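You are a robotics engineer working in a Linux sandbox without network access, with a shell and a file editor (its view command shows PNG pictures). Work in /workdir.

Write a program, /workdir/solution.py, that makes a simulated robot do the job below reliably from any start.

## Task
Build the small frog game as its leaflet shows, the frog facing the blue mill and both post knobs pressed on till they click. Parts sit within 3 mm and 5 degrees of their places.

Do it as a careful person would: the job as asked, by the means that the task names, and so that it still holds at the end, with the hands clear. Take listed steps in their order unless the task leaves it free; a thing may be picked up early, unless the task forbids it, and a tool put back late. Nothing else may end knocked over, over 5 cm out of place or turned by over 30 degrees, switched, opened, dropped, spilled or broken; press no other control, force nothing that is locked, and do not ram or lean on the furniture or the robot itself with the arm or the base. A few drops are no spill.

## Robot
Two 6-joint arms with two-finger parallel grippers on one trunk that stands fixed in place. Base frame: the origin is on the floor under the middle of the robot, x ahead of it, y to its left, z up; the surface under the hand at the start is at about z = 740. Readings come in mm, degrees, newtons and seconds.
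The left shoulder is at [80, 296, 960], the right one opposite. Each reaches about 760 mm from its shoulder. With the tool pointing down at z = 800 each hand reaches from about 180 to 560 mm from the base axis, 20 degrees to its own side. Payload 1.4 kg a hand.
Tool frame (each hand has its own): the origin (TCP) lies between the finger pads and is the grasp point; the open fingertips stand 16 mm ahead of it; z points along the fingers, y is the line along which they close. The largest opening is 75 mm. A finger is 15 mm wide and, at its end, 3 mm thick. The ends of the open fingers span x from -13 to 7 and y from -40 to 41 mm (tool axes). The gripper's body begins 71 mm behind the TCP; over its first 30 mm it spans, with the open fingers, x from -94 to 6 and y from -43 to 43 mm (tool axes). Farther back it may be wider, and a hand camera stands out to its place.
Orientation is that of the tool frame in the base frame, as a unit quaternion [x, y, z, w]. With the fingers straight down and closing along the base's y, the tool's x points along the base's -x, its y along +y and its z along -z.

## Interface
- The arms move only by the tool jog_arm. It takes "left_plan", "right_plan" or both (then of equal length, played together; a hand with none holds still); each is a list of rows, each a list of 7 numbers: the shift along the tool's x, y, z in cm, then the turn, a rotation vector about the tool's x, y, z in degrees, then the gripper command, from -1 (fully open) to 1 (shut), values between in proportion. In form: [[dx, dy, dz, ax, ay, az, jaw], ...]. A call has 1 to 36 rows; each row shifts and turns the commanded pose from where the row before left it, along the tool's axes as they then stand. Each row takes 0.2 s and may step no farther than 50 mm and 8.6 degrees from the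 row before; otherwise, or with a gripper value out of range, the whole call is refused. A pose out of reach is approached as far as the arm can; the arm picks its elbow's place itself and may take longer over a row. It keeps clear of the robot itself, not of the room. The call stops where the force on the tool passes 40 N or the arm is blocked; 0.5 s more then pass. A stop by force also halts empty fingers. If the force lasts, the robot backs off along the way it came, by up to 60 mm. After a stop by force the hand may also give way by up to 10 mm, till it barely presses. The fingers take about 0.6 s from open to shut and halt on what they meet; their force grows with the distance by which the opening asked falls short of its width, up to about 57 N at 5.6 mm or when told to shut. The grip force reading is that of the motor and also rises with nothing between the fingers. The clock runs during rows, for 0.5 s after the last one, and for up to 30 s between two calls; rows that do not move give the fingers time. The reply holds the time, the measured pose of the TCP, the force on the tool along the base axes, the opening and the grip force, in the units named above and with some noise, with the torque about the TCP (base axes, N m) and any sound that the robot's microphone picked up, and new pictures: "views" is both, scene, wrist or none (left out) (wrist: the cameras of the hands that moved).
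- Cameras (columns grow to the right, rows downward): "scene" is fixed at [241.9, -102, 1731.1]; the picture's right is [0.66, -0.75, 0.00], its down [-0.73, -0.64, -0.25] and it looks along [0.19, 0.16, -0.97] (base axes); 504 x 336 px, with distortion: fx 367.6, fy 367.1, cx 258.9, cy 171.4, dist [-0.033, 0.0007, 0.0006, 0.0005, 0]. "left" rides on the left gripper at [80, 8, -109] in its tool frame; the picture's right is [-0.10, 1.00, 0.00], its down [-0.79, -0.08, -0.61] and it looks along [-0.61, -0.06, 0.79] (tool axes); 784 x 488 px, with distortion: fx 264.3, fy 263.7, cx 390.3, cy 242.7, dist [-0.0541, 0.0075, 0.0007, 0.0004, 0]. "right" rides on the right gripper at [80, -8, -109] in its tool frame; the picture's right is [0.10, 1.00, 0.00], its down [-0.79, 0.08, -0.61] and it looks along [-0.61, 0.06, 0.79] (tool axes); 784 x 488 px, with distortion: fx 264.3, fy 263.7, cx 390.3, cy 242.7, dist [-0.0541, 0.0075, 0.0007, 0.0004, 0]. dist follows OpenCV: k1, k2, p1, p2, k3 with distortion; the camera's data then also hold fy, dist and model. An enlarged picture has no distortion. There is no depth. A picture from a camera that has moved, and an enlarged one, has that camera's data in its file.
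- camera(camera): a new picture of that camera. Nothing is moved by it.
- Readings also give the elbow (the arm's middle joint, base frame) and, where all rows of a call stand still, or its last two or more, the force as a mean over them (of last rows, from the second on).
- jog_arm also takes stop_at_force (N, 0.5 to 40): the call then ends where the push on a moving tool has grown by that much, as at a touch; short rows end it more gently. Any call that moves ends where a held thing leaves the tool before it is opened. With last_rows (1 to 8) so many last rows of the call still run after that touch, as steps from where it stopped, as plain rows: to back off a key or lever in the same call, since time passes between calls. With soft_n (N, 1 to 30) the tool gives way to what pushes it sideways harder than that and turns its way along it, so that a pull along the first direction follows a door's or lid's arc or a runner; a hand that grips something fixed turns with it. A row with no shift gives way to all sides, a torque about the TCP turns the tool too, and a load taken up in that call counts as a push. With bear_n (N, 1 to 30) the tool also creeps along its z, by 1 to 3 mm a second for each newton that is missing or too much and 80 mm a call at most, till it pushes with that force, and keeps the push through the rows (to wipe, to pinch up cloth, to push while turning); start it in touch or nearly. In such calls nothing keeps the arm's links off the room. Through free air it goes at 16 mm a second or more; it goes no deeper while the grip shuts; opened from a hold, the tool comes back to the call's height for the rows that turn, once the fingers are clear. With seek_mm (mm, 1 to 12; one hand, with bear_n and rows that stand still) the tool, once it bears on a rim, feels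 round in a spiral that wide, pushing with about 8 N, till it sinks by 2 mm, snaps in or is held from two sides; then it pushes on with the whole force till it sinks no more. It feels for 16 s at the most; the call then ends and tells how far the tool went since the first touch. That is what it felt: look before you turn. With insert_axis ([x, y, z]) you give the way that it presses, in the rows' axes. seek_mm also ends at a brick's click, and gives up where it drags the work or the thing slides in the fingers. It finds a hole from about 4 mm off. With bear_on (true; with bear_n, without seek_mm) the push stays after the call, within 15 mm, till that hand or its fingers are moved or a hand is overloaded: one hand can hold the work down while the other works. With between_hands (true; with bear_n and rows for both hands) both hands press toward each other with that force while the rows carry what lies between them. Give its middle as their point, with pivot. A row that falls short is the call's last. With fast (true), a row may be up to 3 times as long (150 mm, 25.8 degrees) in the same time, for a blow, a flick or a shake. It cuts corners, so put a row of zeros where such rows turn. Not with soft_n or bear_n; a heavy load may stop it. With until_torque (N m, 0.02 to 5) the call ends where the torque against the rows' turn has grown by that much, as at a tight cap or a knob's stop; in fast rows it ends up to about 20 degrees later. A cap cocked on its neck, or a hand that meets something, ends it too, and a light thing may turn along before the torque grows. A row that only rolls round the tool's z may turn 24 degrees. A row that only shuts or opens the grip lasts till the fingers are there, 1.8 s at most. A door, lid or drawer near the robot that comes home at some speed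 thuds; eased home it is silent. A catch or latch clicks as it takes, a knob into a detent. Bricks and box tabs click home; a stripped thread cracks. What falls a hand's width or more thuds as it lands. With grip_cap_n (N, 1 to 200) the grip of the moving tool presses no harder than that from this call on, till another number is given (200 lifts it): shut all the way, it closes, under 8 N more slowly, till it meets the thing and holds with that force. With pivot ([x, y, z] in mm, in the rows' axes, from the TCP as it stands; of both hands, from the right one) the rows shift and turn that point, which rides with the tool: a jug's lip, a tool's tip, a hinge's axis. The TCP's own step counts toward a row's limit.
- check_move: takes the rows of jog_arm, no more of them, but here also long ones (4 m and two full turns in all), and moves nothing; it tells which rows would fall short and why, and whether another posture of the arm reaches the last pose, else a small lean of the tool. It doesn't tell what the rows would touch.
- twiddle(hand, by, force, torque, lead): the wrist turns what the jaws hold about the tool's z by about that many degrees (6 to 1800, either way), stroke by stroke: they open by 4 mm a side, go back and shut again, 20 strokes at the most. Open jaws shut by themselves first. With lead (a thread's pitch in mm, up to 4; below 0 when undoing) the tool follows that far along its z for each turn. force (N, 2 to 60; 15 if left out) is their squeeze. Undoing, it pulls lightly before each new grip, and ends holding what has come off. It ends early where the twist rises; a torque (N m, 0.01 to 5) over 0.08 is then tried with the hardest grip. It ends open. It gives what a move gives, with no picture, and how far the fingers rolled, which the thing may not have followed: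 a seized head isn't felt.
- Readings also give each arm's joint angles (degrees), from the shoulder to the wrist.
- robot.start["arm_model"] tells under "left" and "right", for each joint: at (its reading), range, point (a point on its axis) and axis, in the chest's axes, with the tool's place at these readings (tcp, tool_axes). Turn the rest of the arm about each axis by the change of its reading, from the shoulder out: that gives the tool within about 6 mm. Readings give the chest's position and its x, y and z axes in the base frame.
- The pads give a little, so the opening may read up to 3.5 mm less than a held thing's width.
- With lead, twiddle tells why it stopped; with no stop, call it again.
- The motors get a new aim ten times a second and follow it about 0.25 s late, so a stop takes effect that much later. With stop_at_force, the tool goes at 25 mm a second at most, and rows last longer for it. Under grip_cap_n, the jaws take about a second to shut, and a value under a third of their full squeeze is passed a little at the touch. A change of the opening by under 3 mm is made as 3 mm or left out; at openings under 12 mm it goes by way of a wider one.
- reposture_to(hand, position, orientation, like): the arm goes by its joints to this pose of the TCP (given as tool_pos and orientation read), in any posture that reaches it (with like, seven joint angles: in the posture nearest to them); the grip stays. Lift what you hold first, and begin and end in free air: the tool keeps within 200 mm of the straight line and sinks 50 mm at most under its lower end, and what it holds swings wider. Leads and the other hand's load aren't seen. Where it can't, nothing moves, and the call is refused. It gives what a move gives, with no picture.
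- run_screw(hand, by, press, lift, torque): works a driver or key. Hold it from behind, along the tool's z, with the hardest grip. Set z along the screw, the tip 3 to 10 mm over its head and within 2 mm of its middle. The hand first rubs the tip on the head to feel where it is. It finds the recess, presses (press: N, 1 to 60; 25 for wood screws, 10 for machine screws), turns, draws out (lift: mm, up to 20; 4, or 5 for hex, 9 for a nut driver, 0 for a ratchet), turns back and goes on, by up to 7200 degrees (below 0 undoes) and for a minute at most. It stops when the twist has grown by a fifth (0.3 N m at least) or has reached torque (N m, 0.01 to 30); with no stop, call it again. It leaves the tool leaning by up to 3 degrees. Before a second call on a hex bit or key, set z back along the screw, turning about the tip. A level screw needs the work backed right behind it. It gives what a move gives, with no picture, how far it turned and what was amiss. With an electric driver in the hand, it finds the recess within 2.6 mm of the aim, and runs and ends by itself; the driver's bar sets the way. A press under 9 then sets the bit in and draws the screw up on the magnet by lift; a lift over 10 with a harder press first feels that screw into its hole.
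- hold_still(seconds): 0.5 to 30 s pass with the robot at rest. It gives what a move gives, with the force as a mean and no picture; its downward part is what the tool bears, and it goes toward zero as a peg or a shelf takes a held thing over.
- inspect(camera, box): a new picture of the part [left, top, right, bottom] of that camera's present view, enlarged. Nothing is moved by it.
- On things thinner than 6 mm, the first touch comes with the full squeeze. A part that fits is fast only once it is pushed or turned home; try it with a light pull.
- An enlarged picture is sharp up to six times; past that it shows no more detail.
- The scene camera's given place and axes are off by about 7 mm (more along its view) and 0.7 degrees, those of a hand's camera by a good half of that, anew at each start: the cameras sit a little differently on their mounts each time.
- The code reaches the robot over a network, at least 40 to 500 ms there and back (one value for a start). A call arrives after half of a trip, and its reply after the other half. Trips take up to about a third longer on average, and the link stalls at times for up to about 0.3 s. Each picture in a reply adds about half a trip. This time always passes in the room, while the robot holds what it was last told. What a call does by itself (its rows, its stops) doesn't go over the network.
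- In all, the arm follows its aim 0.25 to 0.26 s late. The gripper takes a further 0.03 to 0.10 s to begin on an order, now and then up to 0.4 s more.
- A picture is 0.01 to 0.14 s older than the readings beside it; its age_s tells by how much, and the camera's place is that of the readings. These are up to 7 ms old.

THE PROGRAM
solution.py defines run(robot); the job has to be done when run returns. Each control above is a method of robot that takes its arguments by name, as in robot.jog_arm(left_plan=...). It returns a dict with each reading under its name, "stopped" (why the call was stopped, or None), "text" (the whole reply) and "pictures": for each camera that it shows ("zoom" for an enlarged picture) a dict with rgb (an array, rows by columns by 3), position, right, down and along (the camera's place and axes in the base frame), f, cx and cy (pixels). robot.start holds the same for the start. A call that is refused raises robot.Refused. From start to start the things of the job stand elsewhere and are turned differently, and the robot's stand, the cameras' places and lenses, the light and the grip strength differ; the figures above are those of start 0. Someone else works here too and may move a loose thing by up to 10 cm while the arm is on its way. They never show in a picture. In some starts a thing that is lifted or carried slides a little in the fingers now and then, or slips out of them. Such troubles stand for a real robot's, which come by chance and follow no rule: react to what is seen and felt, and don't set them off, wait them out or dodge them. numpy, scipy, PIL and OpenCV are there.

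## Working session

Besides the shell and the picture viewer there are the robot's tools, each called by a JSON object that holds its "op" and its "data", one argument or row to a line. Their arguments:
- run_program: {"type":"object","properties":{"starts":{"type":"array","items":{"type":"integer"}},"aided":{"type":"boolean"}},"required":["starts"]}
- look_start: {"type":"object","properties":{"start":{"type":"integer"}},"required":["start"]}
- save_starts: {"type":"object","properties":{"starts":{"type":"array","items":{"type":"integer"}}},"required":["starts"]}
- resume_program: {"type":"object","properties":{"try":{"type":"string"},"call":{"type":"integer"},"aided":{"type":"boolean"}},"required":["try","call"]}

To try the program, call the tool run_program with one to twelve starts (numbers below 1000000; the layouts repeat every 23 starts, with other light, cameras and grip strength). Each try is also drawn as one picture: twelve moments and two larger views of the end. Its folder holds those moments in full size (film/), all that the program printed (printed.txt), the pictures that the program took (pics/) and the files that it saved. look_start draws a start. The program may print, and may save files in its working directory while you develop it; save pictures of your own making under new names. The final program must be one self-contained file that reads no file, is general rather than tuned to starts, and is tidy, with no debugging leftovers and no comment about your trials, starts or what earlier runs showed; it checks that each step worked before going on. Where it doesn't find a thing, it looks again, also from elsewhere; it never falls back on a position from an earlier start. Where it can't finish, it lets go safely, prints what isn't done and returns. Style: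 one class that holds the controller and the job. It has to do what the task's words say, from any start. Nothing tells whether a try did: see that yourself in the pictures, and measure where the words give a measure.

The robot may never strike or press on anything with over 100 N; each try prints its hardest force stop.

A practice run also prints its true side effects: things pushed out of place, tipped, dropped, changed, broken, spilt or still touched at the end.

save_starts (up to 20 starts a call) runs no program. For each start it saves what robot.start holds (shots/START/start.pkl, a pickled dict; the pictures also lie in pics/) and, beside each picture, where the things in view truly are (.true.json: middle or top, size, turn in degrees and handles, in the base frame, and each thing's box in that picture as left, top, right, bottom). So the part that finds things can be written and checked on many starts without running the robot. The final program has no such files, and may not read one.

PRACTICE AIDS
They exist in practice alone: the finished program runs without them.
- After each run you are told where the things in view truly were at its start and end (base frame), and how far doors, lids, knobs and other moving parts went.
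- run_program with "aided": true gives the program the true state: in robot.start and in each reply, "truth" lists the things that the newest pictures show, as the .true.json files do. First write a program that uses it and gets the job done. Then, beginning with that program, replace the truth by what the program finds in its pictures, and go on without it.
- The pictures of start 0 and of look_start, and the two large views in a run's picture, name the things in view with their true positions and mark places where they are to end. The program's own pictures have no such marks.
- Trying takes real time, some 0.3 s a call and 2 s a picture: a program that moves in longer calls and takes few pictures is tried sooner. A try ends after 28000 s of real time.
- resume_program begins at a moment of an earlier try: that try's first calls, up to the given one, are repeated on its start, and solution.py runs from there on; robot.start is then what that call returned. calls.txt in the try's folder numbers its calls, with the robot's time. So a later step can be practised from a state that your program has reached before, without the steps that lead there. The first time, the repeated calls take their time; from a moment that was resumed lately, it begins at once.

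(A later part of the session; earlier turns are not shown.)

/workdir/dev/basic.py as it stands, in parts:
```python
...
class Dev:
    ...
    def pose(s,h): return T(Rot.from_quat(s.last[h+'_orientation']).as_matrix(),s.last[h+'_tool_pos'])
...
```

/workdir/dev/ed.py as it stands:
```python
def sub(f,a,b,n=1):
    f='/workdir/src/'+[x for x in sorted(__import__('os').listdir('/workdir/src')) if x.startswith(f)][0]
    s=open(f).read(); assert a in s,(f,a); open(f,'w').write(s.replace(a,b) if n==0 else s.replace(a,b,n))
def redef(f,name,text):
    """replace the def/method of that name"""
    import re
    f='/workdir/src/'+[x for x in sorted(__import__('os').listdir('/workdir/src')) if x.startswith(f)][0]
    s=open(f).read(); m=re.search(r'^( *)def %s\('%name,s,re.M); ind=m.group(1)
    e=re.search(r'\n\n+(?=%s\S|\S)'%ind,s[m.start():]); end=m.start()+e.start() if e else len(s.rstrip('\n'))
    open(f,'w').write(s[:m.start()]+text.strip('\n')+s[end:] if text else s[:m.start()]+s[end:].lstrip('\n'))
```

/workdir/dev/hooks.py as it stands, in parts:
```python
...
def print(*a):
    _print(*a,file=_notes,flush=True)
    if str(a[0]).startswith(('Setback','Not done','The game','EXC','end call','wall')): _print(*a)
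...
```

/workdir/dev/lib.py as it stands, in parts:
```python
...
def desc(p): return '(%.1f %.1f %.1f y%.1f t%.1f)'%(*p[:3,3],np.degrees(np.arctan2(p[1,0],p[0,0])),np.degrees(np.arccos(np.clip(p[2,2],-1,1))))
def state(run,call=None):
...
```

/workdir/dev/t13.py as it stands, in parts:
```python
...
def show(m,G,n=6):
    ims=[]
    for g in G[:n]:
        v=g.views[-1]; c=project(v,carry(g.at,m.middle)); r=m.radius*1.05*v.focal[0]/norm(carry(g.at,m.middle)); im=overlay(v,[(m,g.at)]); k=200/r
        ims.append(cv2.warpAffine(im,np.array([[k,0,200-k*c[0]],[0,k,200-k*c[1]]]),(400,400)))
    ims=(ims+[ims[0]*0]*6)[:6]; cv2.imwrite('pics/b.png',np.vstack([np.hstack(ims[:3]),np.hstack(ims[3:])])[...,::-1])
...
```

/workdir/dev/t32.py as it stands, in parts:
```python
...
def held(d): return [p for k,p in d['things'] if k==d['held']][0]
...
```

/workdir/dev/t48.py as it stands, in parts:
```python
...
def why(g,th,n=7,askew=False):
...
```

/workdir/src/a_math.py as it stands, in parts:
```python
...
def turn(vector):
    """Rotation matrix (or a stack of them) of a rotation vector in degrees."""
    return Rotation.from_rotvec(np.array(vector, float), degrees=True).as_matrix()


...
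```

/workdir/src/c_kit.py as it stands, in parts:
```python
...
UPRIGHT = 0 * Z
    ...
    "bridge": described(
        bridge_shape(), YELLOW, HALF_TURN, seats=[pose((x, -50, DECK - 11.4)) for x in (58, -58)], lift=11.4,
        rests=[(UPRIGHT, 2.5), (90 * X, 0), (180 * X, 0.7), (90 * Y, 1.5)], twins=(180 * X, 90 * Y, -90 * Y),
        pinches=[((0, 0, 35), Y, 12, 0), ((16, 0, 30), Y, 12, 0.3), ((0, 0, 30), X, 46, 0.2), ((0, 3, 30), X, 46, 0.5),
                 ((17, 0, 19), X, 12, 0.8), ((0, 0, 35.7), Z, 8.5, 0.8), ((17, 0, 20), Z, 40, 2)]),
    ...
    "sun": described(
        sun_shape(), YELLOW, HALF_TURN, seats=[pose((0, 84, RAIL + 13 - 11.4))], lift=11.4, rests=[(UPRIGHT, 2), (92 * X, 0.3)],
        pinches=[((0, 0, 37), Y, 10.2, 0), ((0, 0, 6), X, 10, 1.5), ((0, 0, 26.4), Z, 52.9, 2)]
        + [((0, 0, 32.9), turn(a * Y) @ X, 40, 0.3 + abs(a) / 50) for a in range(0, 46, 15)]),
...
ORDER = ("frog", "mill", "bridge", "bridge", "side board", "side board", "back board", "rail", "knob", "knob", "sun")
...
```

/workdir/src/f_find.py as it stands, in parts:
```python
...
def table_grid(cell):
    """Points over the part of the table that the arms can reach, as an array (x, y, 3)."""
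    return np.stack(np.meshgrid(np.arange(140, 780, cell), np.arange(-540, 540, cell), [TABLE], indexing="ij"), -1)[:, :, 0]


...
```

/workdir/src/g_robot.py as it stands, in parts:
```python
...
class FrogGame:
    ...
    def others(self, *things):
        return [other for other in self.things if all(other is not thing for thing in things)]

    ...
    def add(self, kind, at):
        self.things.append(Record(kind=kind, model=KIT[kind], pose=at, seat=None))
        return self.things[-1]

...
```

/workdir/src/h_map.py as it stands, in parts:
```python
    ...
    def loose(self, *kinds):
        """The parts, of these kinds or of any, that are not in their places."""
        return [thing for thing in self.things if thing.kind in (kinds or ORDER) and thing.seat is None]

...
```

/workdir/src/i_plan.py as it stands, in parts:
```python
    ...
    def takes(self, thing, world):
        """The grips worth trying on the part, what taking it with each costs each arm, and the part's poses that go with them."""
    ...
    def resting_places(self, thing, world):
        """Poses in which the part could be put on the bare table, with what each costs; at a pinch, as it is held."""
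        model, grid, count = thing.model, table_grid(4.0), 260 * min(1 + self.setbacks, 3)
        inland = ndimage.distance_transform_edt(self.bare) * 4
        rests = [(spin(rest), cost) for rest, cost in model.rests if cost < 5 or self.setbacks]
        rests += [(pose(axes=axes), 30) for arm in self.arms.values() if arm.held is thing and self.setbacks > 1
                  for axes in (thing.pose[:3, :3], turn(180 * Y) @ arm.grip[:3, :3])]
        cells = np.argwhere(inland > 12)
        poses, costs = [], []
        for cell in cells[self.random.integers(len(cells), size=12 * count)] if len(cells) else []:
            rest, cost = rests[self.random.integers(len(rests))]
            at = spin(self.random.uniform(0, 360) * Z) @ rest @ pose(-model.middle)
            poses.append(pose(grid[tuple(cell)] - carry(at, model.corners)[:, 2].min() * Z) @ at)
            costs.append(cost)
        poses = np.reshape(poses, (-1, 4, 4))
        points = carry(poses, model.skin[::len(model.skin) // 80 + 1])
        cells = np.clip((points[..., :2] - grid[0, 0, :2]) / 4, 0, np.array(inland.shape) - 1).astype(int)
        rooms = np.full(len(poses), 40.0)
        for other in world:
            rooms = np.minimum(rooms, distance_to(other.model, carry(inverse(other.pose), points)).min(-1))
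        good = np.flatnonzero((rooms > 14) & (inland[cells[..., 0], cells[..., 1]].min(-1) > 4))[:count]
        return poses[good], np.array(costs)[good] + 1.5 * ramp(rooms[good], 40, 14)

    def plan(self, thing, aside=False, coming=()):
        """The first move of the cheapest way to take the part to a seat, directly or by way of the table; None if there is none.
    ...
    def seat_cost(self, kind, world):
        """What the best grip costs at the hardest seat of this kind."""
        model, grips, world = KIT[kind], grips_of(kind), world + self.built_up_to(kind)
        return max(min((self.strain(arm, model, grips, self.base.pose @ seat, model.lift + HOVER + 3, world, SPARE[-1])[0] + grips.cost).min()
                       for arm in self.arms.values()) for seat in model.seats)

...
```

```bash
cd /workdir && export OMP_NUM_THREADS=1 && cat > dev/t71.py <<'E'
exec(open('dev/t48.py').read().rsplit("if __name",1)[0])
g0=state('040_start80',517)
g=state('040_start80',576)
print(desc(g.base.pose),[t.kind for t in g.loose()],g.setbacks)
th=g.add('sun',g0.loose('sun')[0].pose)
gr=g.takes(th,g.others(th)); print(np.sort(gr.take.ravel())[:10])
why(g,th,5)
print('seat',g.seat_cost('sun',[t for t in g.things if t.kind not in ORDER]))
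for sb in (0,1,2,3):
    g.setbacks=sb; t0=time.time(); m=g.plan(th); print(sb,m and show(g,m),time.time()-t0)
cv2.imwrite('pics/b.png',cv2.resize(np.uint8(g.bare*255)[::-1,::-1],None,fx=3,fy=3))
print(table_grid(4.)[[0,-1],[0,-1]])
E
python3 dev/t71.py; cat src/g_robot.py
```

```text
(434.9 9.7 740.0 y-92.6 t0.0) [] 5
[7.1  7.29 7.35 7.4  7.53 7.59 7.67 7.93 8.45 8.91]
--- sun (575.8 -145.9 751.8 y6.6 t92.7)
right w52 d12 [17. 65. 39. 54.  0. 14.] [12.1 10.5 14.7] room 5.4 []
right w52 d12 [17. 60. 49. 45.  1. 14.] [19.9 18.2 23.3] room 4.8 []
right w52 d12 [17. 57. 58. 36.  2. 14.] [27.6 26.  31.9] room 2.4 [('base', 2.4)]
right w52 d9 [17. 66. 38. 54.  0. 14.] [11.8 10.2 14.4] room 2.2 []
right w52 d12 [17. 72. 24. 66. -1. 14.] [4.2 3.  6. ] room 5.4 []
seat 0.28628474976935536
0 None 3.1750943660736084
1 None 4.901392936706543
2 None 6.898517608642578
3 None 6.835014820098877
[[ 140. -540.  740.]
 [ 776.  536.  740.]]
# ---------------------------------------------------------------- the controller and the job

FRICTION = np.array([0.19, 0.65, 0.48, 0.32, 0.29, 0.24])   # degrees by which a moving joint trails its aim
PARKED = {"left": np.array([12.0, -12, 100, 80, 0, 0]), "right": np.array([-12.0, -12, 100, 80, 0, 0])}
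HOVER = 5.0         # mm over its first touch at which a part is lined up
STANDING = np.diag(np.array([6, 6, 4.5, 2, 2, 4]) ** -2.0)   # how well the pose of a part on the map is known
MOVED = 14.0        # mm by which the base has to seem off its place to count as moved
MOST_PULL = 100.0   # mm by which the base may be drawn nearer
REGRIP = 4.0        # what putting a part down and taking it anew costs in a plan


class Trouble(Exception):
    """A step did not work."""


class FrogGame:
    """Drives the two arms, keeps a map of the table and builds the game."""

    def __init__(self, robot):
        self.robot = robot
        self.random = np.random.default_rng(0)
        self.things = []
        self.base = None
        self.bare = None
        self.lost_at = np.array([400.0, 0.0, TABLE])
        self.clicked = False
        self.pressed = set()
        self.setbacks = 0
        self.pulled = 0.0
        self.sightings = []
        self.arms = {hand: Record(name=hand, errors=np.zeros(18), bias=np.zeros(6), sense=np.zeros(6), adrift=True,
                                  jaw=-1.0, held=None, grip=None, guesses=[], unsure=False, width=0.0,
                                  lookouts=np.zeros((0, 6))) for hand in HANDS}
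        self.note(robot.start)
        for arm in self.arms.values():
            view = make_view(robot.start["pictures"][arm.name])
            arm.other = self.arms[HANDS[arm.name == "left"]]
            arm.aim, arm.balance = arm.read, grey_balance(view, arm.read)
            arm.told_mount = arm.mount = inverse(arm.read) @ view.camera

    # ------------------------------------------------------------ moving

    def note(self, reply):
        """Takes the readings of a reply."""
        self.reply = reply
        for hand, arm in self.arms.items():
            if hand + "_tool_pos" in reply:
                arm.gap, arm.force, arm.angles = (reply[hand + name] for name in ("_finger_gap", "_ft_force", "_joint angles"))
                self.follow(arm, pose(reply[hand + "_tool_pos"], Rotation.from_quat(reply[hand + "_orientation"]).as_matrix()))

    def follow(self, arm, read):
        """Takes a reading of the tool's pose."""
        arm.read, arm.joints = read, joints_for(arm.name, read) - arm.sense * PLAY
        if arm.held:
            arm.held.pose = self.tool(arm) @ arm.grip

    def tool(self, arm, joints=None):
        """The tool's true pose."""
        return true_tool(arm.name, arm.errors, arm.joints if joints is None else joints)

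    def joints(self, arm, tools):
        """The joint readings for the poses; a pose that is a little too far is drawn toward the shoulder."""
        joints = readings_for(arm.name, arm.errors, tools)
        inward = unit(SHOULDER[arm.name] - carry(tools, -LINKS[5]))
        for mm in (1, 2.5, 5, 8):
            short = ~(joints[..., 2:3] > LOWEST[2])
            if short.any():
                joints = np.where(short, readings_for(arm.name, arm.errors, pose(mm * inward) @ tools), joints)
        return joints

    def check_reach(self, arm, joints):
        if leeway(arm.name, joints).min() < -2:
            raise Trouble("the %s arm does not reach" % arm.name)

    def play(self, arm, path, **options):
        """Leads the joints through the path, a row a step, aiming ahead by their friction. Tells whether it ran to its end."""
        turned_at, aims = arm.joints, []
        for joints in path:
            moving = np.abs(joints - turned_at) > 0.1
            arm.sense = np.where(moving, np.sign(joints - turned_at), arm.sense)
            turned_at = np.where(moving, joints, turned_at)
            aims.append(tool_at(arm.name, joints + arm.bias + arm.sense * (FRICTION + PLAY)))
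        return self.aim_at(arm, aims, **options)

    def aim_at(self, arm, aims, **options):
        """Leads the robot's aim through these poses. Tells whether it ran to its end."""
        rows = []
        for aim in aims:
            count = int(max(np.array(apart(arm.aim, aim)) / (48, 8.3))) + 1
            for goal in between(arm.aim, aim, np.arange(1, count + 1) / count):
                step, arm.aim = inverse(arm.aim) @ goal, goal
                rows.append([*(step[:3, 3] / 10).tolist(), *turn_of(step).tolist(), arm.jaw])
        for first in range(0, len(rows), 36):
            if not self.jog(arm, rows[first:first + 36], **options):
                return False
        return True

    def jog(self, arm, rows, **options):
        self.note(self.robot.jog_arm(**{arm.name + "_plan": rows}, **options))
        self.clicked |= any(sound in str(self.reply.get("heard")) for sound in ("snap", "click"))
        if self.reply["stopped"] or "out of reach" in self.reply["text"]:
            arm.aim, arm.adrift, arm.sense = arm.read, True, np.zeros(6)
            if arm.held and "left the tool" in self.reply["text"]:
                self.lose(arm.held, "has slipped out of the fingers")
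            return False
        return True

    def anchor(self, arm):
        """After a stop the robot's aim is not known exactly: sets it anew, to where the arm stands."""
        if arm.adrift:
            try:
                aim = arm.read
                self.note(self.robot.reposture_to(hand=arm.name, position=aim[:3, 3].tolist(), like=list(arm.angles),
                                                  orientation=Rotation.from_matrix(aim[:3, :3]).as_quat().tolist()))
                arm.aim, arm.adrift, arm.sense = aim, False, np.zeros(6)
            except self.robot.Refused:
                pass

    def learn_bias(self, arm, wanted, rate):
        arm.bias = np.clip(arm.bias + rate * (wanted - arm.joints), -1.5, 1.5)

    def set_gap(self, arm, gap):
        arm.jaw = float(np.clip(1 - 2 * gap / WIDEST, -1, 1))
        self.jog(arm, [[0, 0, 0, 0, 0, 0, arm.jaw]] * 2)

    # ------------------------------------------------------------ keeping clear

    def others(self, *things):
        return [other for other in self.things if all(other is not thing for thing in things)]

    def room(self, balls, things, beyond=16.0):
        """The least room between each set of balls (..., n, 4) and the things, the table and the trunk, up to beyond."""
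        columns = np.ascontiguousarray(balls.reshape(-1, 4).T)
        x, y, z, radii = columns
        to_trunk = np.hypot(np.maximum(x - TRUNK[0, 0], 0), np.maximum(z - TRUNK[0, 2], 0))
        room = np.minimum(np.minimum(z - TABLE, to_trunk), beyond + radii)
        lows, highs = columns[:3] - (radii + beyond), columns[:3] + (radii + beyond)
        lowest, highest = lows.min(1), highs.max(1)
        for thing in things:
            corners = carry(thing.pose, thing.model.corners)
            low, high = corners.min(0), corners.max(0)
            if (low < highest).all() and (high > lowest).all():
                near = np.flatnonzero(lows[2] < high[2])
                for k in range(2):
                    near = near[(lows[k, near] < high[k]) & (highs[k, near] > low[k])]
                room[near] = np.minimum(room[near], distance_to(thing.model, carry(inverse(thing.pose), columns[:3, near].T)))
        return (room - radii).reshape(balls.shape[:-1]).min(-1)

    def hand_room(self, tools, gap, things, beyond=16.0):
        """The least room round the hand at each of many poses."""
        return np.concatenate([self.room(hand_at(tools[k:k + 150], gap), things, beyond) for k in range(0, len(tools), 150)])

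    def room_on(self, arm, joints, gap=None):
        """The least room round the arm and its load at each of these postures, also while the fingers go to that gap."""
        load = carry(arm.grip, arm.held.model.skin[::2]) if arm.held else None
        gaps = [arm.gap] if gap is None else np.linspace(arm.gap, gap, 3)
        balls = np.concatenate([hand_at(self.tool(arm, joints), between_fingers, load) for between_fingers in gaps], -2)
        return np.minimum(self.room(balls, self.others(arm.held)), room_between({arm.name: joints, arm.other.name: arm.other.joints}))

    def steps(self, arm, corners, length):
        """Postures along straight joint moves through the corners, so many mm (or a sixth as many degrees) apart."""
        fine = np.vstack([np.linspace(a, b, 40)[:-1] for a, b in zip(corners, corners[1:])] + [corners[-1]])
        tools = tool_at(arm.name, fine)
        far, angle = apart(tools[:-1], tools[1:])
        way = np.r_[0, np.cumsum(np.maximum(far, 6 * angle) + 1e-6)]
        marks = np.linspace(0, way[-1], int(way[-1] / length) + 2)
        return np.stack([np.interp(marks, way, column) for column in fine.T], 1), marks

    def route(self, arm, goal):
        """Corners of a short joint path to the goal that keeps clear of everything."""
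        start = arm.joints
        ends = np.minimum(self.room_on(arm, np.array([start, goal])), 14) - 1.5

        def clear(corners):
            path, marks = self.steps(arm, corners, 9)
            needed = np.minimum(14, np.minimum(ends[0] + 0.12 * marks, ends[1] + 0.12 * (marks[-1] - marks)))
            return (leeway(arm.name, path) > min(0, *leeway(arm.name, path[[0, -1]])) - 0.5).all() and all(
                (self.room_on(arm, path[k::4]) >= needed[k::4]).all() for k in range(min(4, len(path))))

        def above(joints, height):
            risen = self.joints(arm, raised(self.tool(arm, joints), height))
            return risen if leeway(arm.name, risen) > 0 else joints + height * np.array([0, -0.2, 0.12, 0.04, 0, 0])

        heights = sorted(itertools.product((0, 30, 70, 120, 180), repeat=2), key=sum)
        options = [[start, above(start, a), above(goal, b), goal] for a, b in heights]
        for _ in range(150):
            a, b = self.random.uniform(10, 180, 2)
            wander = self.random.normal(size=(2, 6)) * (5, 4, 4, 5, 8, 10)
            options.append([start, above(start, a) + wander[0] * a / 120, above(goal, b) + wander[1] * b / 120, goal])
        for corners in options:
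            if clear(corners):
                return corners
        return None

    def travel(self, arm, goal):
        """Takes the arm to these joint readings through free air."""
        self.check_reach(arm, goal)
        self.anchor(arm)
        if room_between({arm.name: goal, arm.other.name: arm.other.joints}) < 25 and goal is not PARKED[arm.name]:
            self.park(arm.other)
        corners = self.route(arm, goal)
        if corners is None:
            if goal is PARKED[arm.name] or not self.park(arm.other):
                raise Trouble("no clear way for the %s arm" % arm.name)
            return self.travel(arm, goal)
        path, _ = self.steps(arm, corners, 30 if arm.held else 40)
        path = np.vstack([path[:1] + (path[1] - path[0]) / 3, path[1:-1], path[-1:] + (path[-2] - path[-1]) / 4, path[-1:]])
        if not self.play(arm, path):
            raise Trouble("the %s arm was stopped on its way" % arm.name)
        self.learn_bias(arm, goal, 0.25)

    def park(self, arm):
        """Takes the arm out of the way; tells whether it had to move."""
        away = np.abs(arm.joints - PARKED[arm.name]).max() > 5
        if away:
            self.travel(arm, PARKED[arm.name])
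        return away

    def glide(self, arm, goals, step=7.0, **options):
        """Takes the tool through the poses in straight lines, so many mm a row. Tells whether it was not stopped."""
        self.anchor(arm)
        tools = [self.tool(arm)]
        for goal in goals:
            count = int(max(np.array(apart(tools[-1], goal)) / (step, 2.5))) + 1
            tools += list(between(tools[-1], goal, np.arange(1, count + 1) / count))
        path = self.joints(arm, np.array(tools[1:]))
        self.check_reach(arm, path)
        return self.play(arm, path, **options)

    def home_in(self, arm, goal, way, points, tolerance):
        """Brings the tool to the pose along the way, again and again till the points, in its frame, are in line with their places."""
        for attempt in range(4):
            if not self.glide(arm, [moved(goal, np.r_[-7 * way, 0, 0, 0]), goal], 5):
                raise Trouble("the %s hand was stopped" % arm.name)
            self.learn_bias(arm, self.joints(arm, goal), 0.6)
            misses = carry(self.tool(arm), points) - carry(goal, points)
            if norm(np.cross(misses, way)).max() < tolerance * (1 + attempt / 4) and np.abs(misses @ way).max() < 3:
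                return

    def nudge(self, arm, step, focus, wiggle):
        """Shifts and turns the aim by the step, about a point of the tool, and then leads it round a level circle that wide."""
        path = self.joints(arm, moved(self.tool(arm) @ pose(focus), [0 * step, step]) @ pose(-focus))
        self.check_reach(arm, path[1:])
        reads, motors = tool_at(arm.name, path), joints_for(arm.name, arm.read)
        circle = [(*point, 0) for point in ring(wiggle, 8) if wiggle] + [0 * Z]
        self.aim_at(arm, pose(circle) @ reads[1] @ inverse(reads[0]) @ arm.aim)
        arm.sense = np.clip(arm.sense + (joints_for(arm.name, arm.read) - motors) / np.maximum(PLAY, 0.1), -1, 1)
        self.follow(arm, arm.read)

    def relax(self, arm):
        """Takes the arm's aim back to where it stands, so that it presses on nothing."""
        self.anchor(arm)
        arm.sense = np.zeros(6)
        self.play(arm, np.array([arm.joints]))

    # ------------------------------------------------------------ looking

    def view_of(self, arm, picture):
        view = make_view(picture, arm.balance)
        self.follow(arm, view.camera @ inverse(arm.told_mount))
        view.arm, view.joints, view.camera = arm, arm.joints, self.camera(arm, arm.joints)
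        view.hand = [(gripper(round(arm.gap)), inverse(self.mount(arm)))]
        view.other_hand = [(gripper(round(arm.other.gap)), self.tool(arm.other))]
        view.free = 1 - sheet(view, *view.hand[0], 3)
        return view

    def mount(self, arm, errors=None):
        return arm.mount @ moved(np.eye(4), (arm.errors if errors is None else errors)[12:])

    def camera(self, arm, joints, errors=None):
        """The camera's true pose."""
        errors = arm.errors if errors is None else errors
        return true_tool(arm.name, errors, joints) @ self.mount(arm, errors)

    def see(self, arm):
        arm.view = self.view_of(arm, self.robot.camera(camera=arm.name)["pictures"][arm.name])
        return arm.view

    def zoom(self, arm, point, radius):
        """An enlarged picture of a ball round the point."""
        inside = carry(inverse(self.camera(arm, arm.joints)), point)
        wide = arm.view
        half = np.clip(radius * wide.focal[0] * norm(inside) / max(inside[2], 30) ** 2, 41, 240) * wide.size / wide.size[1]
        middle = np.clip(project(wide, inside), half, wide.size - half)
        box = [int(value) for value in (*(middle - half), *(middle + half))]
        return self.view_of(arm, self.robot.inspect(camera=arm.name, box=box)["pictures"]["zoom"])

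    def sight(self, view, *but):
        """The view, its camera's pose and all that may hide something in it."""
        others = [(model, view.camera @ at) for model, at in view.hand]
        return view, view.camera, others + view.other_hand + [(thing.model, thing.pose) for thing in self.others(*but)]

    def calibrate_mount(self, arm):
        """Finds the camera's place on the hand from the open fingers' outline."""
        self.see(arm)
        model = shape(fingers(arm.gap, FINGER[:3]))
        sights = [(self.zoom(arm, carry(self.tool(arm), (0, 0, -10)), 48), arm.mount, [])]
        starts = [pose((x, y, x * 0.7)) for x in (-7, 0, 7) for y in (-7, 0, 7)]
        rough = max((fit(model, start, sights, 10, (10, 0.4), 500) for start in starts), key=lambda result: result.share)
        if rough.share > 0.25:
            arm.mount = inverse(fit(model, pose(rough.pose[:3, 3]), sights, 3, (8, 0.4), 900).pose) @ arm.mount

    def explain(self, story):
        """The arms' errors and the base's last place that best explain these sightings, each with the number of its place."""
        sightings = Record(**{key: np.array([vars(s)[key] for s in story]) for key in vars(story[0])})
        _, firsts, sightings.place = np.unique(sightings.place, return_index=True, return_inverse=True)
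        groups = [(arm, rows_of(sightings, sightings.hand == hand)) for hand, arm in self.arms.items() if hand in sightings.hand]
        doubt = np.r_[[1.3, 1, 1, 2.5, 2.5, 2.5], [12, 7, 5, 0.6, 1.2, 1.0], [1, 1, 1, 0.4, 0.4, 0.4]]
        middle, split = pose(60 * Z), 18 * len(groups)

        def bases(values):
            places = values[split:].reshape(-1, 3)
            return pose(np.c_[places[:, :2], np.full(len(places), TABLE)], turn(places[:, 2:] * Z))

        def misses(values):
            out = []
            for (arm, group), errors in zip(groups, values[:split].reshape(-1, 18)):
                seen = self.camera(arm, group.joints, errors) @ group.seen
                out += [(offset(bases(values)[group.place] @ middle, seen @ middle) / np.repeat((0.6, 0.15), 3)).ravel(), errors / doubt]
            return np.concatenate(out)

        firsts = [self.camera(self.arms[story[k].hand], story[k].joints) @ story[k].seen for k in firsts]
        start = np.r_[np.ravel([arm.errors for arm, _ in groups]), np.ravel([(*at[:2, 3], heading(at)) for at in firsts])]
        solution = least_squares(misses, start, loss="soft_l1", f_scale=2.0, x_scale="jac", max_nfev=14)
        return Record(story=story, cost=solution.cost + 60 * len(firsts) - 70 * len(story), base=bases(solution.x)[-1],
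                      errors=list(zip([arm for arm, _ in groups], solution.x[:split].reshape(-1, 18))))

    def calibrate(self, view):
        """Uses the base in this view to calibrate the arms, allowing for its having been moved or mistaken."""
        at = self.find_base(view)
        if at is None:
            return
        self.base = self.base or self.add("base", at)
        place = self.sightings[-1].place if self.sightings else 0
        story = self.sightings + [Record(hand=view.arm.name, joints=view.joints, seen=inverse(view.camera) @ at, place=place)]
        stories = [story]
        if place:
            stories.append([Record(**{**vars(s), "place": min(s.place, place - 1)}) for s in story])
        if apart(at, self.base.pose)[0] > 12:
            stories.append(story[:-1] + [Record(**{**vars(story[-1]), "place": place + 1})])
            stories += [story[:k] + story[k + 1:] for k in range(len(story))[-3:]]
        best = min(map(self.explain, stories), key=lambda explanation: explanation.cost)
        for arm, errors in best.errors:
            arm.errors = errors
        self.sightings, self.base.pose = best.story, best.base
        self.misfit = best.cost + 70 * len(best.story) - 60; self.base_moves = [s.place for s in best.story]  # DEV

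    def move_base(self, at):
        for thing in self.things:
            if thing.seat is not None:
                thing.pose = at @ inverse(self.base.pose) @ thing.pose
        self.base.pose = at

    def add(self, kind, at):
        self.things.append(Record(kind=kind, model=KIT[kind], pose=at, seat=None))
        return self.things[-1]

    def built(self, views):
        """One model of the base and the parts that sit firmly on it, and the sights of it in these views."""
        parts = [thing for thing in self.things if thing.seat is not None and thing.kind not in ("frog", "mill")]
        return assembly(tuple(sorted((part.kind, part.seat) for part in parts))), [self.sight(view, self.base, *parts) for view in views]

    def find_base(self, view):
        """The base's pose as this view has it, or None."""
        model, sights = self.built([view])
        for known in (True, False) if self.base else (False,):
            starts = [self.base.pose] if known else standing_poses(KIT["base"], [view], [], 4)
            best = max((fit(model, guess, sights, 20, (20, 2 if known else 20)) for at in starts
                        for guess in (at, shifted_to_match(view, model, at, 30))), key=lambda result: result.score * result.share)
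            expected = self.base and apart(best.pose, self.base.pose)[0] < MOVED
            if best.points > (70 if expected else 150) and best.share > (0.25 if expected else 0.36):
                return fit(model, best.pose, sights, 4, (20, 3), 1500).pose
        return None

    def lookouts(self, arm):
        """Postures high over the table from which the camera looks down."""
        while len(arm.lookouts) < 2400:
            joints = self.random.uniform((-65, -15, 16, 5, -45, -110), (65, 72, 125, 96, 45, 110), (5000, 6))
            tools = tool_at(arm.name, joints)
            points = carry(tools, [(0, 62, -68), (0, -62, -68), (-94, 62, -68), (-94, -62, -68), (0, 41, 16), (0, -41, 16), (95, 0, -110)])
            lowest = points[..., 2].min(1)
            good = (lowest > TABLE + 185) & (lowest < TABLE + 290) & (tools[:, 2, 2] < -0.65)
            good &= (points[..., 0].min(1) > 150) & (points[..., 0].max(1) < 650) & (np.abs(points[..., 1]).max(1) < 480)
            arm.lookouts = np.vstack([arm.lookouts, joints[good & (leeway(arm.name, joints) > 3)]])
        return arm.lookouts

    def seen_from(self, arm, joints, points):
        """How well each point shows from each posture, from 0 to 1, and the directions in which it is seen."""
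        cameras = self.camera(arm, joints)
        inside = carry(inverse(cameras), points)
        pixels = project(arm.view, inside)
        free = sample(cv2.erode(arm.view.free, np.ones((25, 25), np.uint8)), pixels) * within(arm.view, pixels, 35) * (inside[..., 2] > 80)
        ways = unit(points - cameras[:, None, :3, 3])
        return free * ramp(norm(inside), 560, 300) * ramp(-ways[..., 2], 0.45, 0.8), ways

    def tour(self, points, times, most=8, arms=None, elbow=180):
        """Moves from lookout to lookout till each point has been seen so many times, from different sides.

        At each it yields the arm and how well each point shows from there. The elbow is bent by so many degrees at most.
        """
        lacking, earlier = np.full(len(points), float(times)), []
        for _ in range(most):
            best = None
            for arm in arms or self.arms.values():
                joints = self.lookouts(arm)[self.lookouts(arm)[:, 2] < elbow]
                quality, ways = self.seen_from(arm, joints, points)
                gains = np.minimum(quality, lacking)
                for old_quality, old_ways in earlier:
                    gains *= 1 - np.minimum(2 * old_quality, 0.9) * ramp((ways * old_ways).sum(-1), 0.85, 0.97)
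                whim = self.random.uniform(0, min(self.setbacks, 3) / 10, len(joints))
                gains = gains.sum(1) * (1 - 0.002 * np.abs(joints - arm.joints).max(1) - whim)
                for k in np.argsort(-gains)[:25]:
                    eye = self.camera(arm, joints[k])[:3, 3]
                    shown = ~np.any([hidden(t.model, carry(inverse(t.pose), eye), carry(inverse(t.pose), points))
                                     for t in self.things if t.model.radius > 80 and t.pose[2, 2] > 0.9] + [quality[k] == 0], 0)
                    gain = gains[k] * (quality[k] * lacking * shown).sum() / max((quality[k] * lacking).sum(), 1e-6)
                    if best is None or gain > best[0]:
                        best = gain, arm, joints[k], quality[k] * shown, ways[k].copy()
            gain, arm, joints, quality, ways = best
            if gain < 0.15:
                return
            self.travel(arm, joints)
            useful = quality * (lacking > 0.1)
            lacking = np.maximum(lacking - np.minimum(2 * quality, 1), 0)
            earlier.append((quality, ways))
            yield arm, useful

    def survey(self):
        """Calibrates both arms on the base and returns wide views of the whole table."""
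        views = []
        grid = table_grid(50).reshape(-1, 3)
        for arm in self.arms.values():
            self.travel(arm, PARKED[arm.name] + (0, 10, -10, -15, 0, 0))
            self.calibrate_mount(arm)
        for arm in self.arms.values():
            self.park(arm.other)
            side = grid[(grid[:, 0] > 180) & (grid[:, 0] < 720) & (np.abs(grid[:, 1] - SHOULDER[arm.name][1] * 0.6) < 290)]
            for _ in self.tour(side, 3, most=6, arms=[arm]):
                views.append(self.see(arm))
                self.calibrate(views[-1])
            if self.base is None:
                continue
            corners = carry(self.base.pose, [(x, y, DECK + 35) for x in (-70, 70) for y in (-70, 50)])
            for count, elbow in ((6, 180), (8, 28)):
                lacking = max(count - sum(s.hand == arm.name for s in self.sightings), 2)
                for _ in self.tour(corners, lacking, lacking, [arm], elbow):
                    views.append(self.see(arm))
                    self.calibrate(views[-1])
        if self.base is None:
            raise Trouble("the base is not in sight")
        for view in views:
            view.camera = self.camera(view.arm, view.joints)
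        return views
```

```bash
cd /workdir && export OMP_NUM_THREADS=1 && python3 - <<'E'
from scipy.spatial.transform import Rotation as R
import numpy as np
for s in (1,-1): print((R.from_rotvec([92,0,0],degrees=True)*R.from_rotvec([0,0,18*s],degrees=True)).as_rotvec(degrees=True))
exec(open('/workdir/dev/ed.py').read())
sub('i','''        rests += [(pose(axes=axes), 30) for arm in self.arms.values() if arm.held is thing and self.setbacks > 1
                  for axes in (thing.pose[:3, :3], turn(180 * Y) @ arm.grip[:3, :3])]
''','''        attitudes = [thing.pose[:3, :3]] + [turn(180 * Y) @ arm.grip[:3, :3] for arm in self.arms.values() if arm.held is thing]
        rests += [(pose(axes=axes), 30) for axes in attitudes if self.setbacks > 1]
''')
sub('i','with what each costs; at a pinch, as it is held.','with what each costs; at a pinch, as it lies or is held.')
sub('c','''lift=11.4, rests=[(UPRIGHT, 2), (92 * X, 0.3)],
''','''lift=11.4,
        rests=[(UPRIGHT, 2), (92 * X, 0.3)] + [((91, s * 14.4, -s * 14), 2.5) for s in (1, -1)],
''')
E
python3 dev/t71.py | tail -7; for s in 81 71 77 84; do echo "#### $s"; grep -v "^pull\|^  wiggle\|^  press\|^hover\|^  in hand\|^entered\|^lowered\|^down\|^sits.*True\|^watch\|^gripped\|unslot\|-- put" runs/040_start$s/notes.txt | grep -B4 -A3 "Setback" | cut -c1-170; done
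```

```text
[ 91.17090493 -14.44005275  13.94459685]
[ 91.17090493  14.44005275 -13.94459685]
seat 0.28628474976935536
0 sunR w52 c23.6 t18/22 >(307,-234,91) 4.226120948791504
1 sunR w52 c24.2 t18/22 >(329,-264,91) 6.928054332733154
2 sunR w52 c25.4 t18/22 >(415,-239,91) 9.381958961486816
3 sunR w52 c24.2 t18/22 >(466,-237,91) 8.351121187210083
[[ 140. -540.  740.]
 [ 776.  536.  740.]]
#### 81
confirm side board 0.75 0.73 316 [ 0.1  0.2 -0.  -0.3 -0.3  0. ]
== call 349 t=796 cpu=346 PICK side board right w8 d12 sq1 c4.5 tilt 40 from (537 79 750 y6 t0) to 0
confirm side board 0.78 0.81 164 [ 1.4  3.6 -0.6  2.9  1.   0.9]
confirm side board 0.82 0.78 323 [ 2.3  0.3 -0.4  0.6  0.5  0.2]
Setback: the side board has slipped out of the fingers
   (call 367)
  -- search, call 369
spot back board 0.75 [528. 152. 796.]
spot side board 0.28 [520.  66. 836.]
== call 386 t=901 cpu=386 PICK side board right w8 d4 sq1 c9.5 tilt 71 from (550 74 853 y-1 t119) to (284 -288 740 y93 t0)
confirm side board 0.04 0.04 171 [ 0.1  1.  -0.2  0.2  0.1  2.6]
Setback: the side board is not where it was
   (call 390)
  -- search, call 390
spot side board 0.21 [532.  61. 773.]
--
confirm side board 0.97 0.97 185 [-0.8 -0.1  0.9  0.   0.1  0. ]
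== call 515 t=1252 cpu=525 PICK side board right w8 d4 sq1 c1.3 tilt 24 from (335 128 740 y-12 t0) to 0
confirm side board 0.84 0.84 221 [ 1.  -0.   0.   0.1 -0.3  0.1]
confirm side board 0.78 0.82 478 [ 1.4 -0.3 -1.3  0.2 -0.2  0.1]
Setback: no hand can get at the back board
   (call 547)
Setback: the back board cannot be got at as it seems to lie
   (call 547)
  -- search, call 547
spot back board 0.99 [529. 144. 795.]
Setback: no hand can get at the back board
   (call 560)
Setback: no hand can get at the back board
   (call 560)
Setback: the back board cannot be got at as it seems to lie
   (call 560)
  -- search, call 560
spot back board 0.62 [531. 142. 787.]
#### 71
confirm frog 0.36 0.39 1831 [-0.6 -0.3 -0.3 -0.9  0.2 -0.4]
== call 129 t=367 cpu=193 PICK mill right w25 d4 sq1 c0.8 tilt 0 from (526 -252 740 y-104 t0) to 0
confirm mill 0.74 0.74 468 [ 1.7 -1.2 -1.9  0.1 -0.3 -0. ]
confirm mill 0.39 0.0 889 [ 0.  -0.2 -0.5  0.  -0.   0. ]
Setback: the mill is not where it was
   (call 135)
  -- search, call 135
spot mill 0.83 [ 594. -242.  751.]
--
== call 202 t=513 cpu=253 PICK bridge right w46 d9 sq1 c9.4 tilt 32 from (206 -109 740 y-100 t0) to (336 -252 740 y-30 t0)
confirm bridge 0.74 0.83 419 [ 1.3 -1.4 -0.5  0.  -0.7 -0.4]
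confirm bridge 0.67 0.51 675 [-0.2  0.1 -0.4  0.3  0.5 -0. ]
confirm bridge 0.72 0.81 981 [ 0.2  0.4  0.2  0.3 -0.3  0. ]
Setback: the right hand was stopped
   (call 221)
confirm bridge 0.65 0.67 342 [-0.2  0.6 -0.7  1.3  0.2  0.1]
== call 236 t=584 cpu=278 PICK bridge right w12 d4 sq1 c0.5 tilt 16 from (432 -256 740 y-155 t1) to 1
--
== call 464 t=1030 cpu=398 PICK sun right w10 d4 sq1 c2.3 tilt 45 from (440 -88 740 y-82 t5) to 0
confirm sun 0.4 0.42 373 [ 4.1  1.1 -2.9  0.4 -0.4 -1. ]
confirm sun 0.33 0.28 614 [-0.9  0.5 -3.8  0.1 -0.3  0.7]
confirm sun 0.62 0.73 666 [-1.   0.1 -4.8 -0.   1.7  0.3]
Setback: there is nowhere to put the sun
   (call 477)
Setback: there is nowhere to put the sun
   (call 478)
Setback: no clear way for the right arm
   (call 480)
confirm sun 0.48 0.49 357 [0.7 1.  0.4 0.5 0.9 1.1]
== call 495 t=1132 cpu=452 PICK sun left w10 d9 sq1 c1.3 tilt 36 from (288 244 743 y-106 t60) to 0
#### 77
confirm sun 0.72 0.72 127 [ 0.2  1.1 -0.2 -0.2  0.3 -0.3]
confirm sun 0.72 0.0 126 [ 0.  -0.1  0.  -0.3  0.1  0.1]
confirm sun 0.72 0.0 128 [ 0.  -0.1  0.  -0.2  0.   0. ]
confirm sun 0.3 0.31 283 [ 1.3 -4.1  0.7 -0.   0.3 -2.8]
Setback: the sun is not where it was
   (call 529)
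  -- search, call 529
spot sun 0.51 [ 305. -203.  756.]
--
confirm sun 0.42 0.46 594 [ 1.8 -2.7 -5.4 -0.1  0.5 -0.4]
confirm sun 0.43 0.43 885 [ 0.4 -0.7 -0.8 -0.1  0.2  0.2]
sits sun False 0.24 311 [-0.   3.5  6.3 -1.1 -4.2 11.4]
sits sun False 0.12 627 [ 1.6  3.4  0.5 -1.6 -6.6  1.6]
Setback: the sun is not in its place
   (call 577)
  -- search, call 577
spot sun 0.75 [541. -50. 905.]
#### 84
confirm frog 0.33 0.33 1115 [ 1.7  0.8 -0.5  0.1 -0.1  0.1]
confirm frog 0.36 0.39 1678 [ 0.7 -0.3 -0.4  0.3 -0.1  0.1]
== call 131 t=432 cpu=218 PICK mill right w2 d9 sq1 c7.8 tilt 45 from (619 -212 753 y-130 t90) to 0
confirm mill 0.01 0.01 34 [  4.4 -16.8   6.2  -3.3  -1.9  -2.7]
Setback: the mill does not lie as it seemed to
   (call 135)
== call 135 t=449 cpu=225 PICK mill right w2 d12 sq1 c3.1 tilt 48 from (623 -229 759 y-133 t93) to 0
confirm mill 0.0 0.0 169 [  2.7 -15.3   6.9  -3.2  -1.9  -2.8]
Setback: the mill is not where it was
   (call 139)
  -- search, call 139
spot mill 0.84 [ 610. -204.  748.]
== call 151 t=506 cpu=260 PICK mill right w2 d9 sq1 c5.5 tilt 45 from (620 -213 753 y-130 t90) to 0
confirm mill 0.0 0.0 91 [  4.2 -16.7   6.1  -3.2  -1.9  -2.8]
Setback: the mill is not where it was
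   (call 155)
  -- search, call 155
spot mill 0.84 [ 609. -204.  750.]
== call 168 t=588 cpu=296 PICK mill right w8 d9 sq0 c10.3 tilt 45 from (619 -212 753 y-130 t90) to (464 -400 740 y147 t0)
confirm mill 0.01 0.02 54 [  1.  -18.8   4.4  -3.3  -1.1  -3. ]
Setback: the mill is not where it was
   (call 172)
  -- search, call 172
spot mill 0.82 [ 609. -204.  750.]
== call 186 t=670 cpu=326 PICK rail right w24 d12 sq1 c9.3 tilt 0 from (304 -144 740 y103 t0) to (496 -404 740 y6 t0)
confirm rail 1.0 1.0 251 [ 2.1  1.4 -1.3  0.1 -0.3 -0. ]
confirm rail 0.99 0.99 488 [ 0.2  0.6  0.3  0.  -0.1  0. ]
Setback: the rail has slipped out of the fingers
   (call 195)
  -- search, call 197
spot rail 1.13 [ 310. -142.  744.]
```

```bash
cd /workdir && export OMP_NUM_THREADS=1 && cat dev/sh.py; python3 dev/sh.py 040_start84 134 135 138 139 154 155; sed -n '/call 186/,/PICK bridge/p' runs/040_start84/notes.txt | grep -v "^pull\|^down"| cut -c1-150
```

```text
# usage: sh.py run call call ... [-r raw]
exec(open('/workdir/dev/lib.py').read())
run=sys.argv[1]; S=shots(run); raw='-r' in sys.argv; A=[a for a in sys.argv[2:] if a!='-r']
if not A: print([(d['call'],'z' if d['dist'] is None else 'w',d['arm'][0],(d['held'] or '')[:4]) for d in S if d['call']>55]); sys.exit()
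ims=[]
for c in A:
    d=[d for d in S if d['call']==int(c)][0]; ims.append(drawn(d,[] if raw else None))
tiles(ims,2 if len(ims)<=4 else 3,(784,488) if len(ims)<=4 else (640,398))
== call 186 t=670 cpu=326 PICK rail right w24 d12 sq1 c9.3 tilt 0 from (304 -144 740 y103 t0) to (496 -404 740 y6 t0)
confirm rail 1.0 1.0 251 [ 2.1  1.4 -1.3  0.1 -0.3 -0. ]
confirm rail 0.99 0.99 488 [ 0.2  0.6  0.3  0.  -0.1  0. ]
gripped rail 24.0 23.4 1.6
Setback: the rail has slipped out of the fingers
   (call 195)
  -- search, call 197
spot rail 1.13 [ 310. -142.  744.]
== call 211 t=748 cpu=351 PICK rail right w24 d12 sq1 c8.9 tilt 0 from (310 -142 740 y100 t0) to (508 -404 740 y-7 t0)
confirm rail 1.0 1.0 253 [ 0.4  0.9 -1.3 -0.1  0.1  0. ]
confirm rail 0.99 0.98 489 [ 0.1  0.5  0.4  0.1 -0.   0. ]
gripped rail 24.0 23.4 1.1
  in hand 0.88 215 [-1.1  0.4 -0.3  0.3 -0.1  0.3] 1
  -- put, call 221
  in hand 0.9 221 [ 0.7  0.1  2.  -0.2 -0.1  0.5] 1
confirm rail 1.0 1.0 236 [-0.1  0.3 -0.1 -0.1  0.1 -0. ]
== PULL call 233 (28,)
stroke right 28 [-23.8   0.3   0.    0.    0.    0.1] [4.2 0.3 0.  0.  0.  0.1]
== call 256 t=844 cpu=373 PICK mill right w54 d9 sq1 c2.0 tilt 28 from (609 -204 765 y50 t180) to 0
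confirm mill 0.69 0.68 464 [-0.1  0.4 -1.6 -0.8 -0.8 -0.3]
confirm mill 0.58 0.56 917 [ 0.3 -0.5  0.3  0.  -0.1  0.1]
confirm mill 0.57 0.54 1366 [ 0.8 -0.1 -1.   0.6  0.6  0.2]
gripped mill 54.0 52.6 1.1
  in hand 0.62 480 [-0.7  1.4 -1.4 -0.2  0.5 -0.3] 1
  -- put, call 269
  in hand 0.76 480 [ 1.   0.2 -0.1  0.1 -0.   0.4] 1
  in hand 0.75 480 [-0.1  0.   0.1 -0.1 -0.1 -0.2] 1
hover mill [-0.7 -0.6 15.5  0.1  0.2  0.4] 1.08
entered [-0.2  1.   0.9  0.1  0.  -0.3] [0.3, 0.1, 0.9]
lowered [-0.1 -0.1 -1.8  0.1 -0.   0. ] [1.2, 0.3, 1.6]
sits mill True 0.76 489 [-0.4 -0.3 -1.1  0.2 -0.1 -0.1]
== call 284 t=906 cpu=394 PICK bridge right w12 d4 sq1 c0.1 tilt 16 from (582 -340 740 y-177 t0) to 0
```

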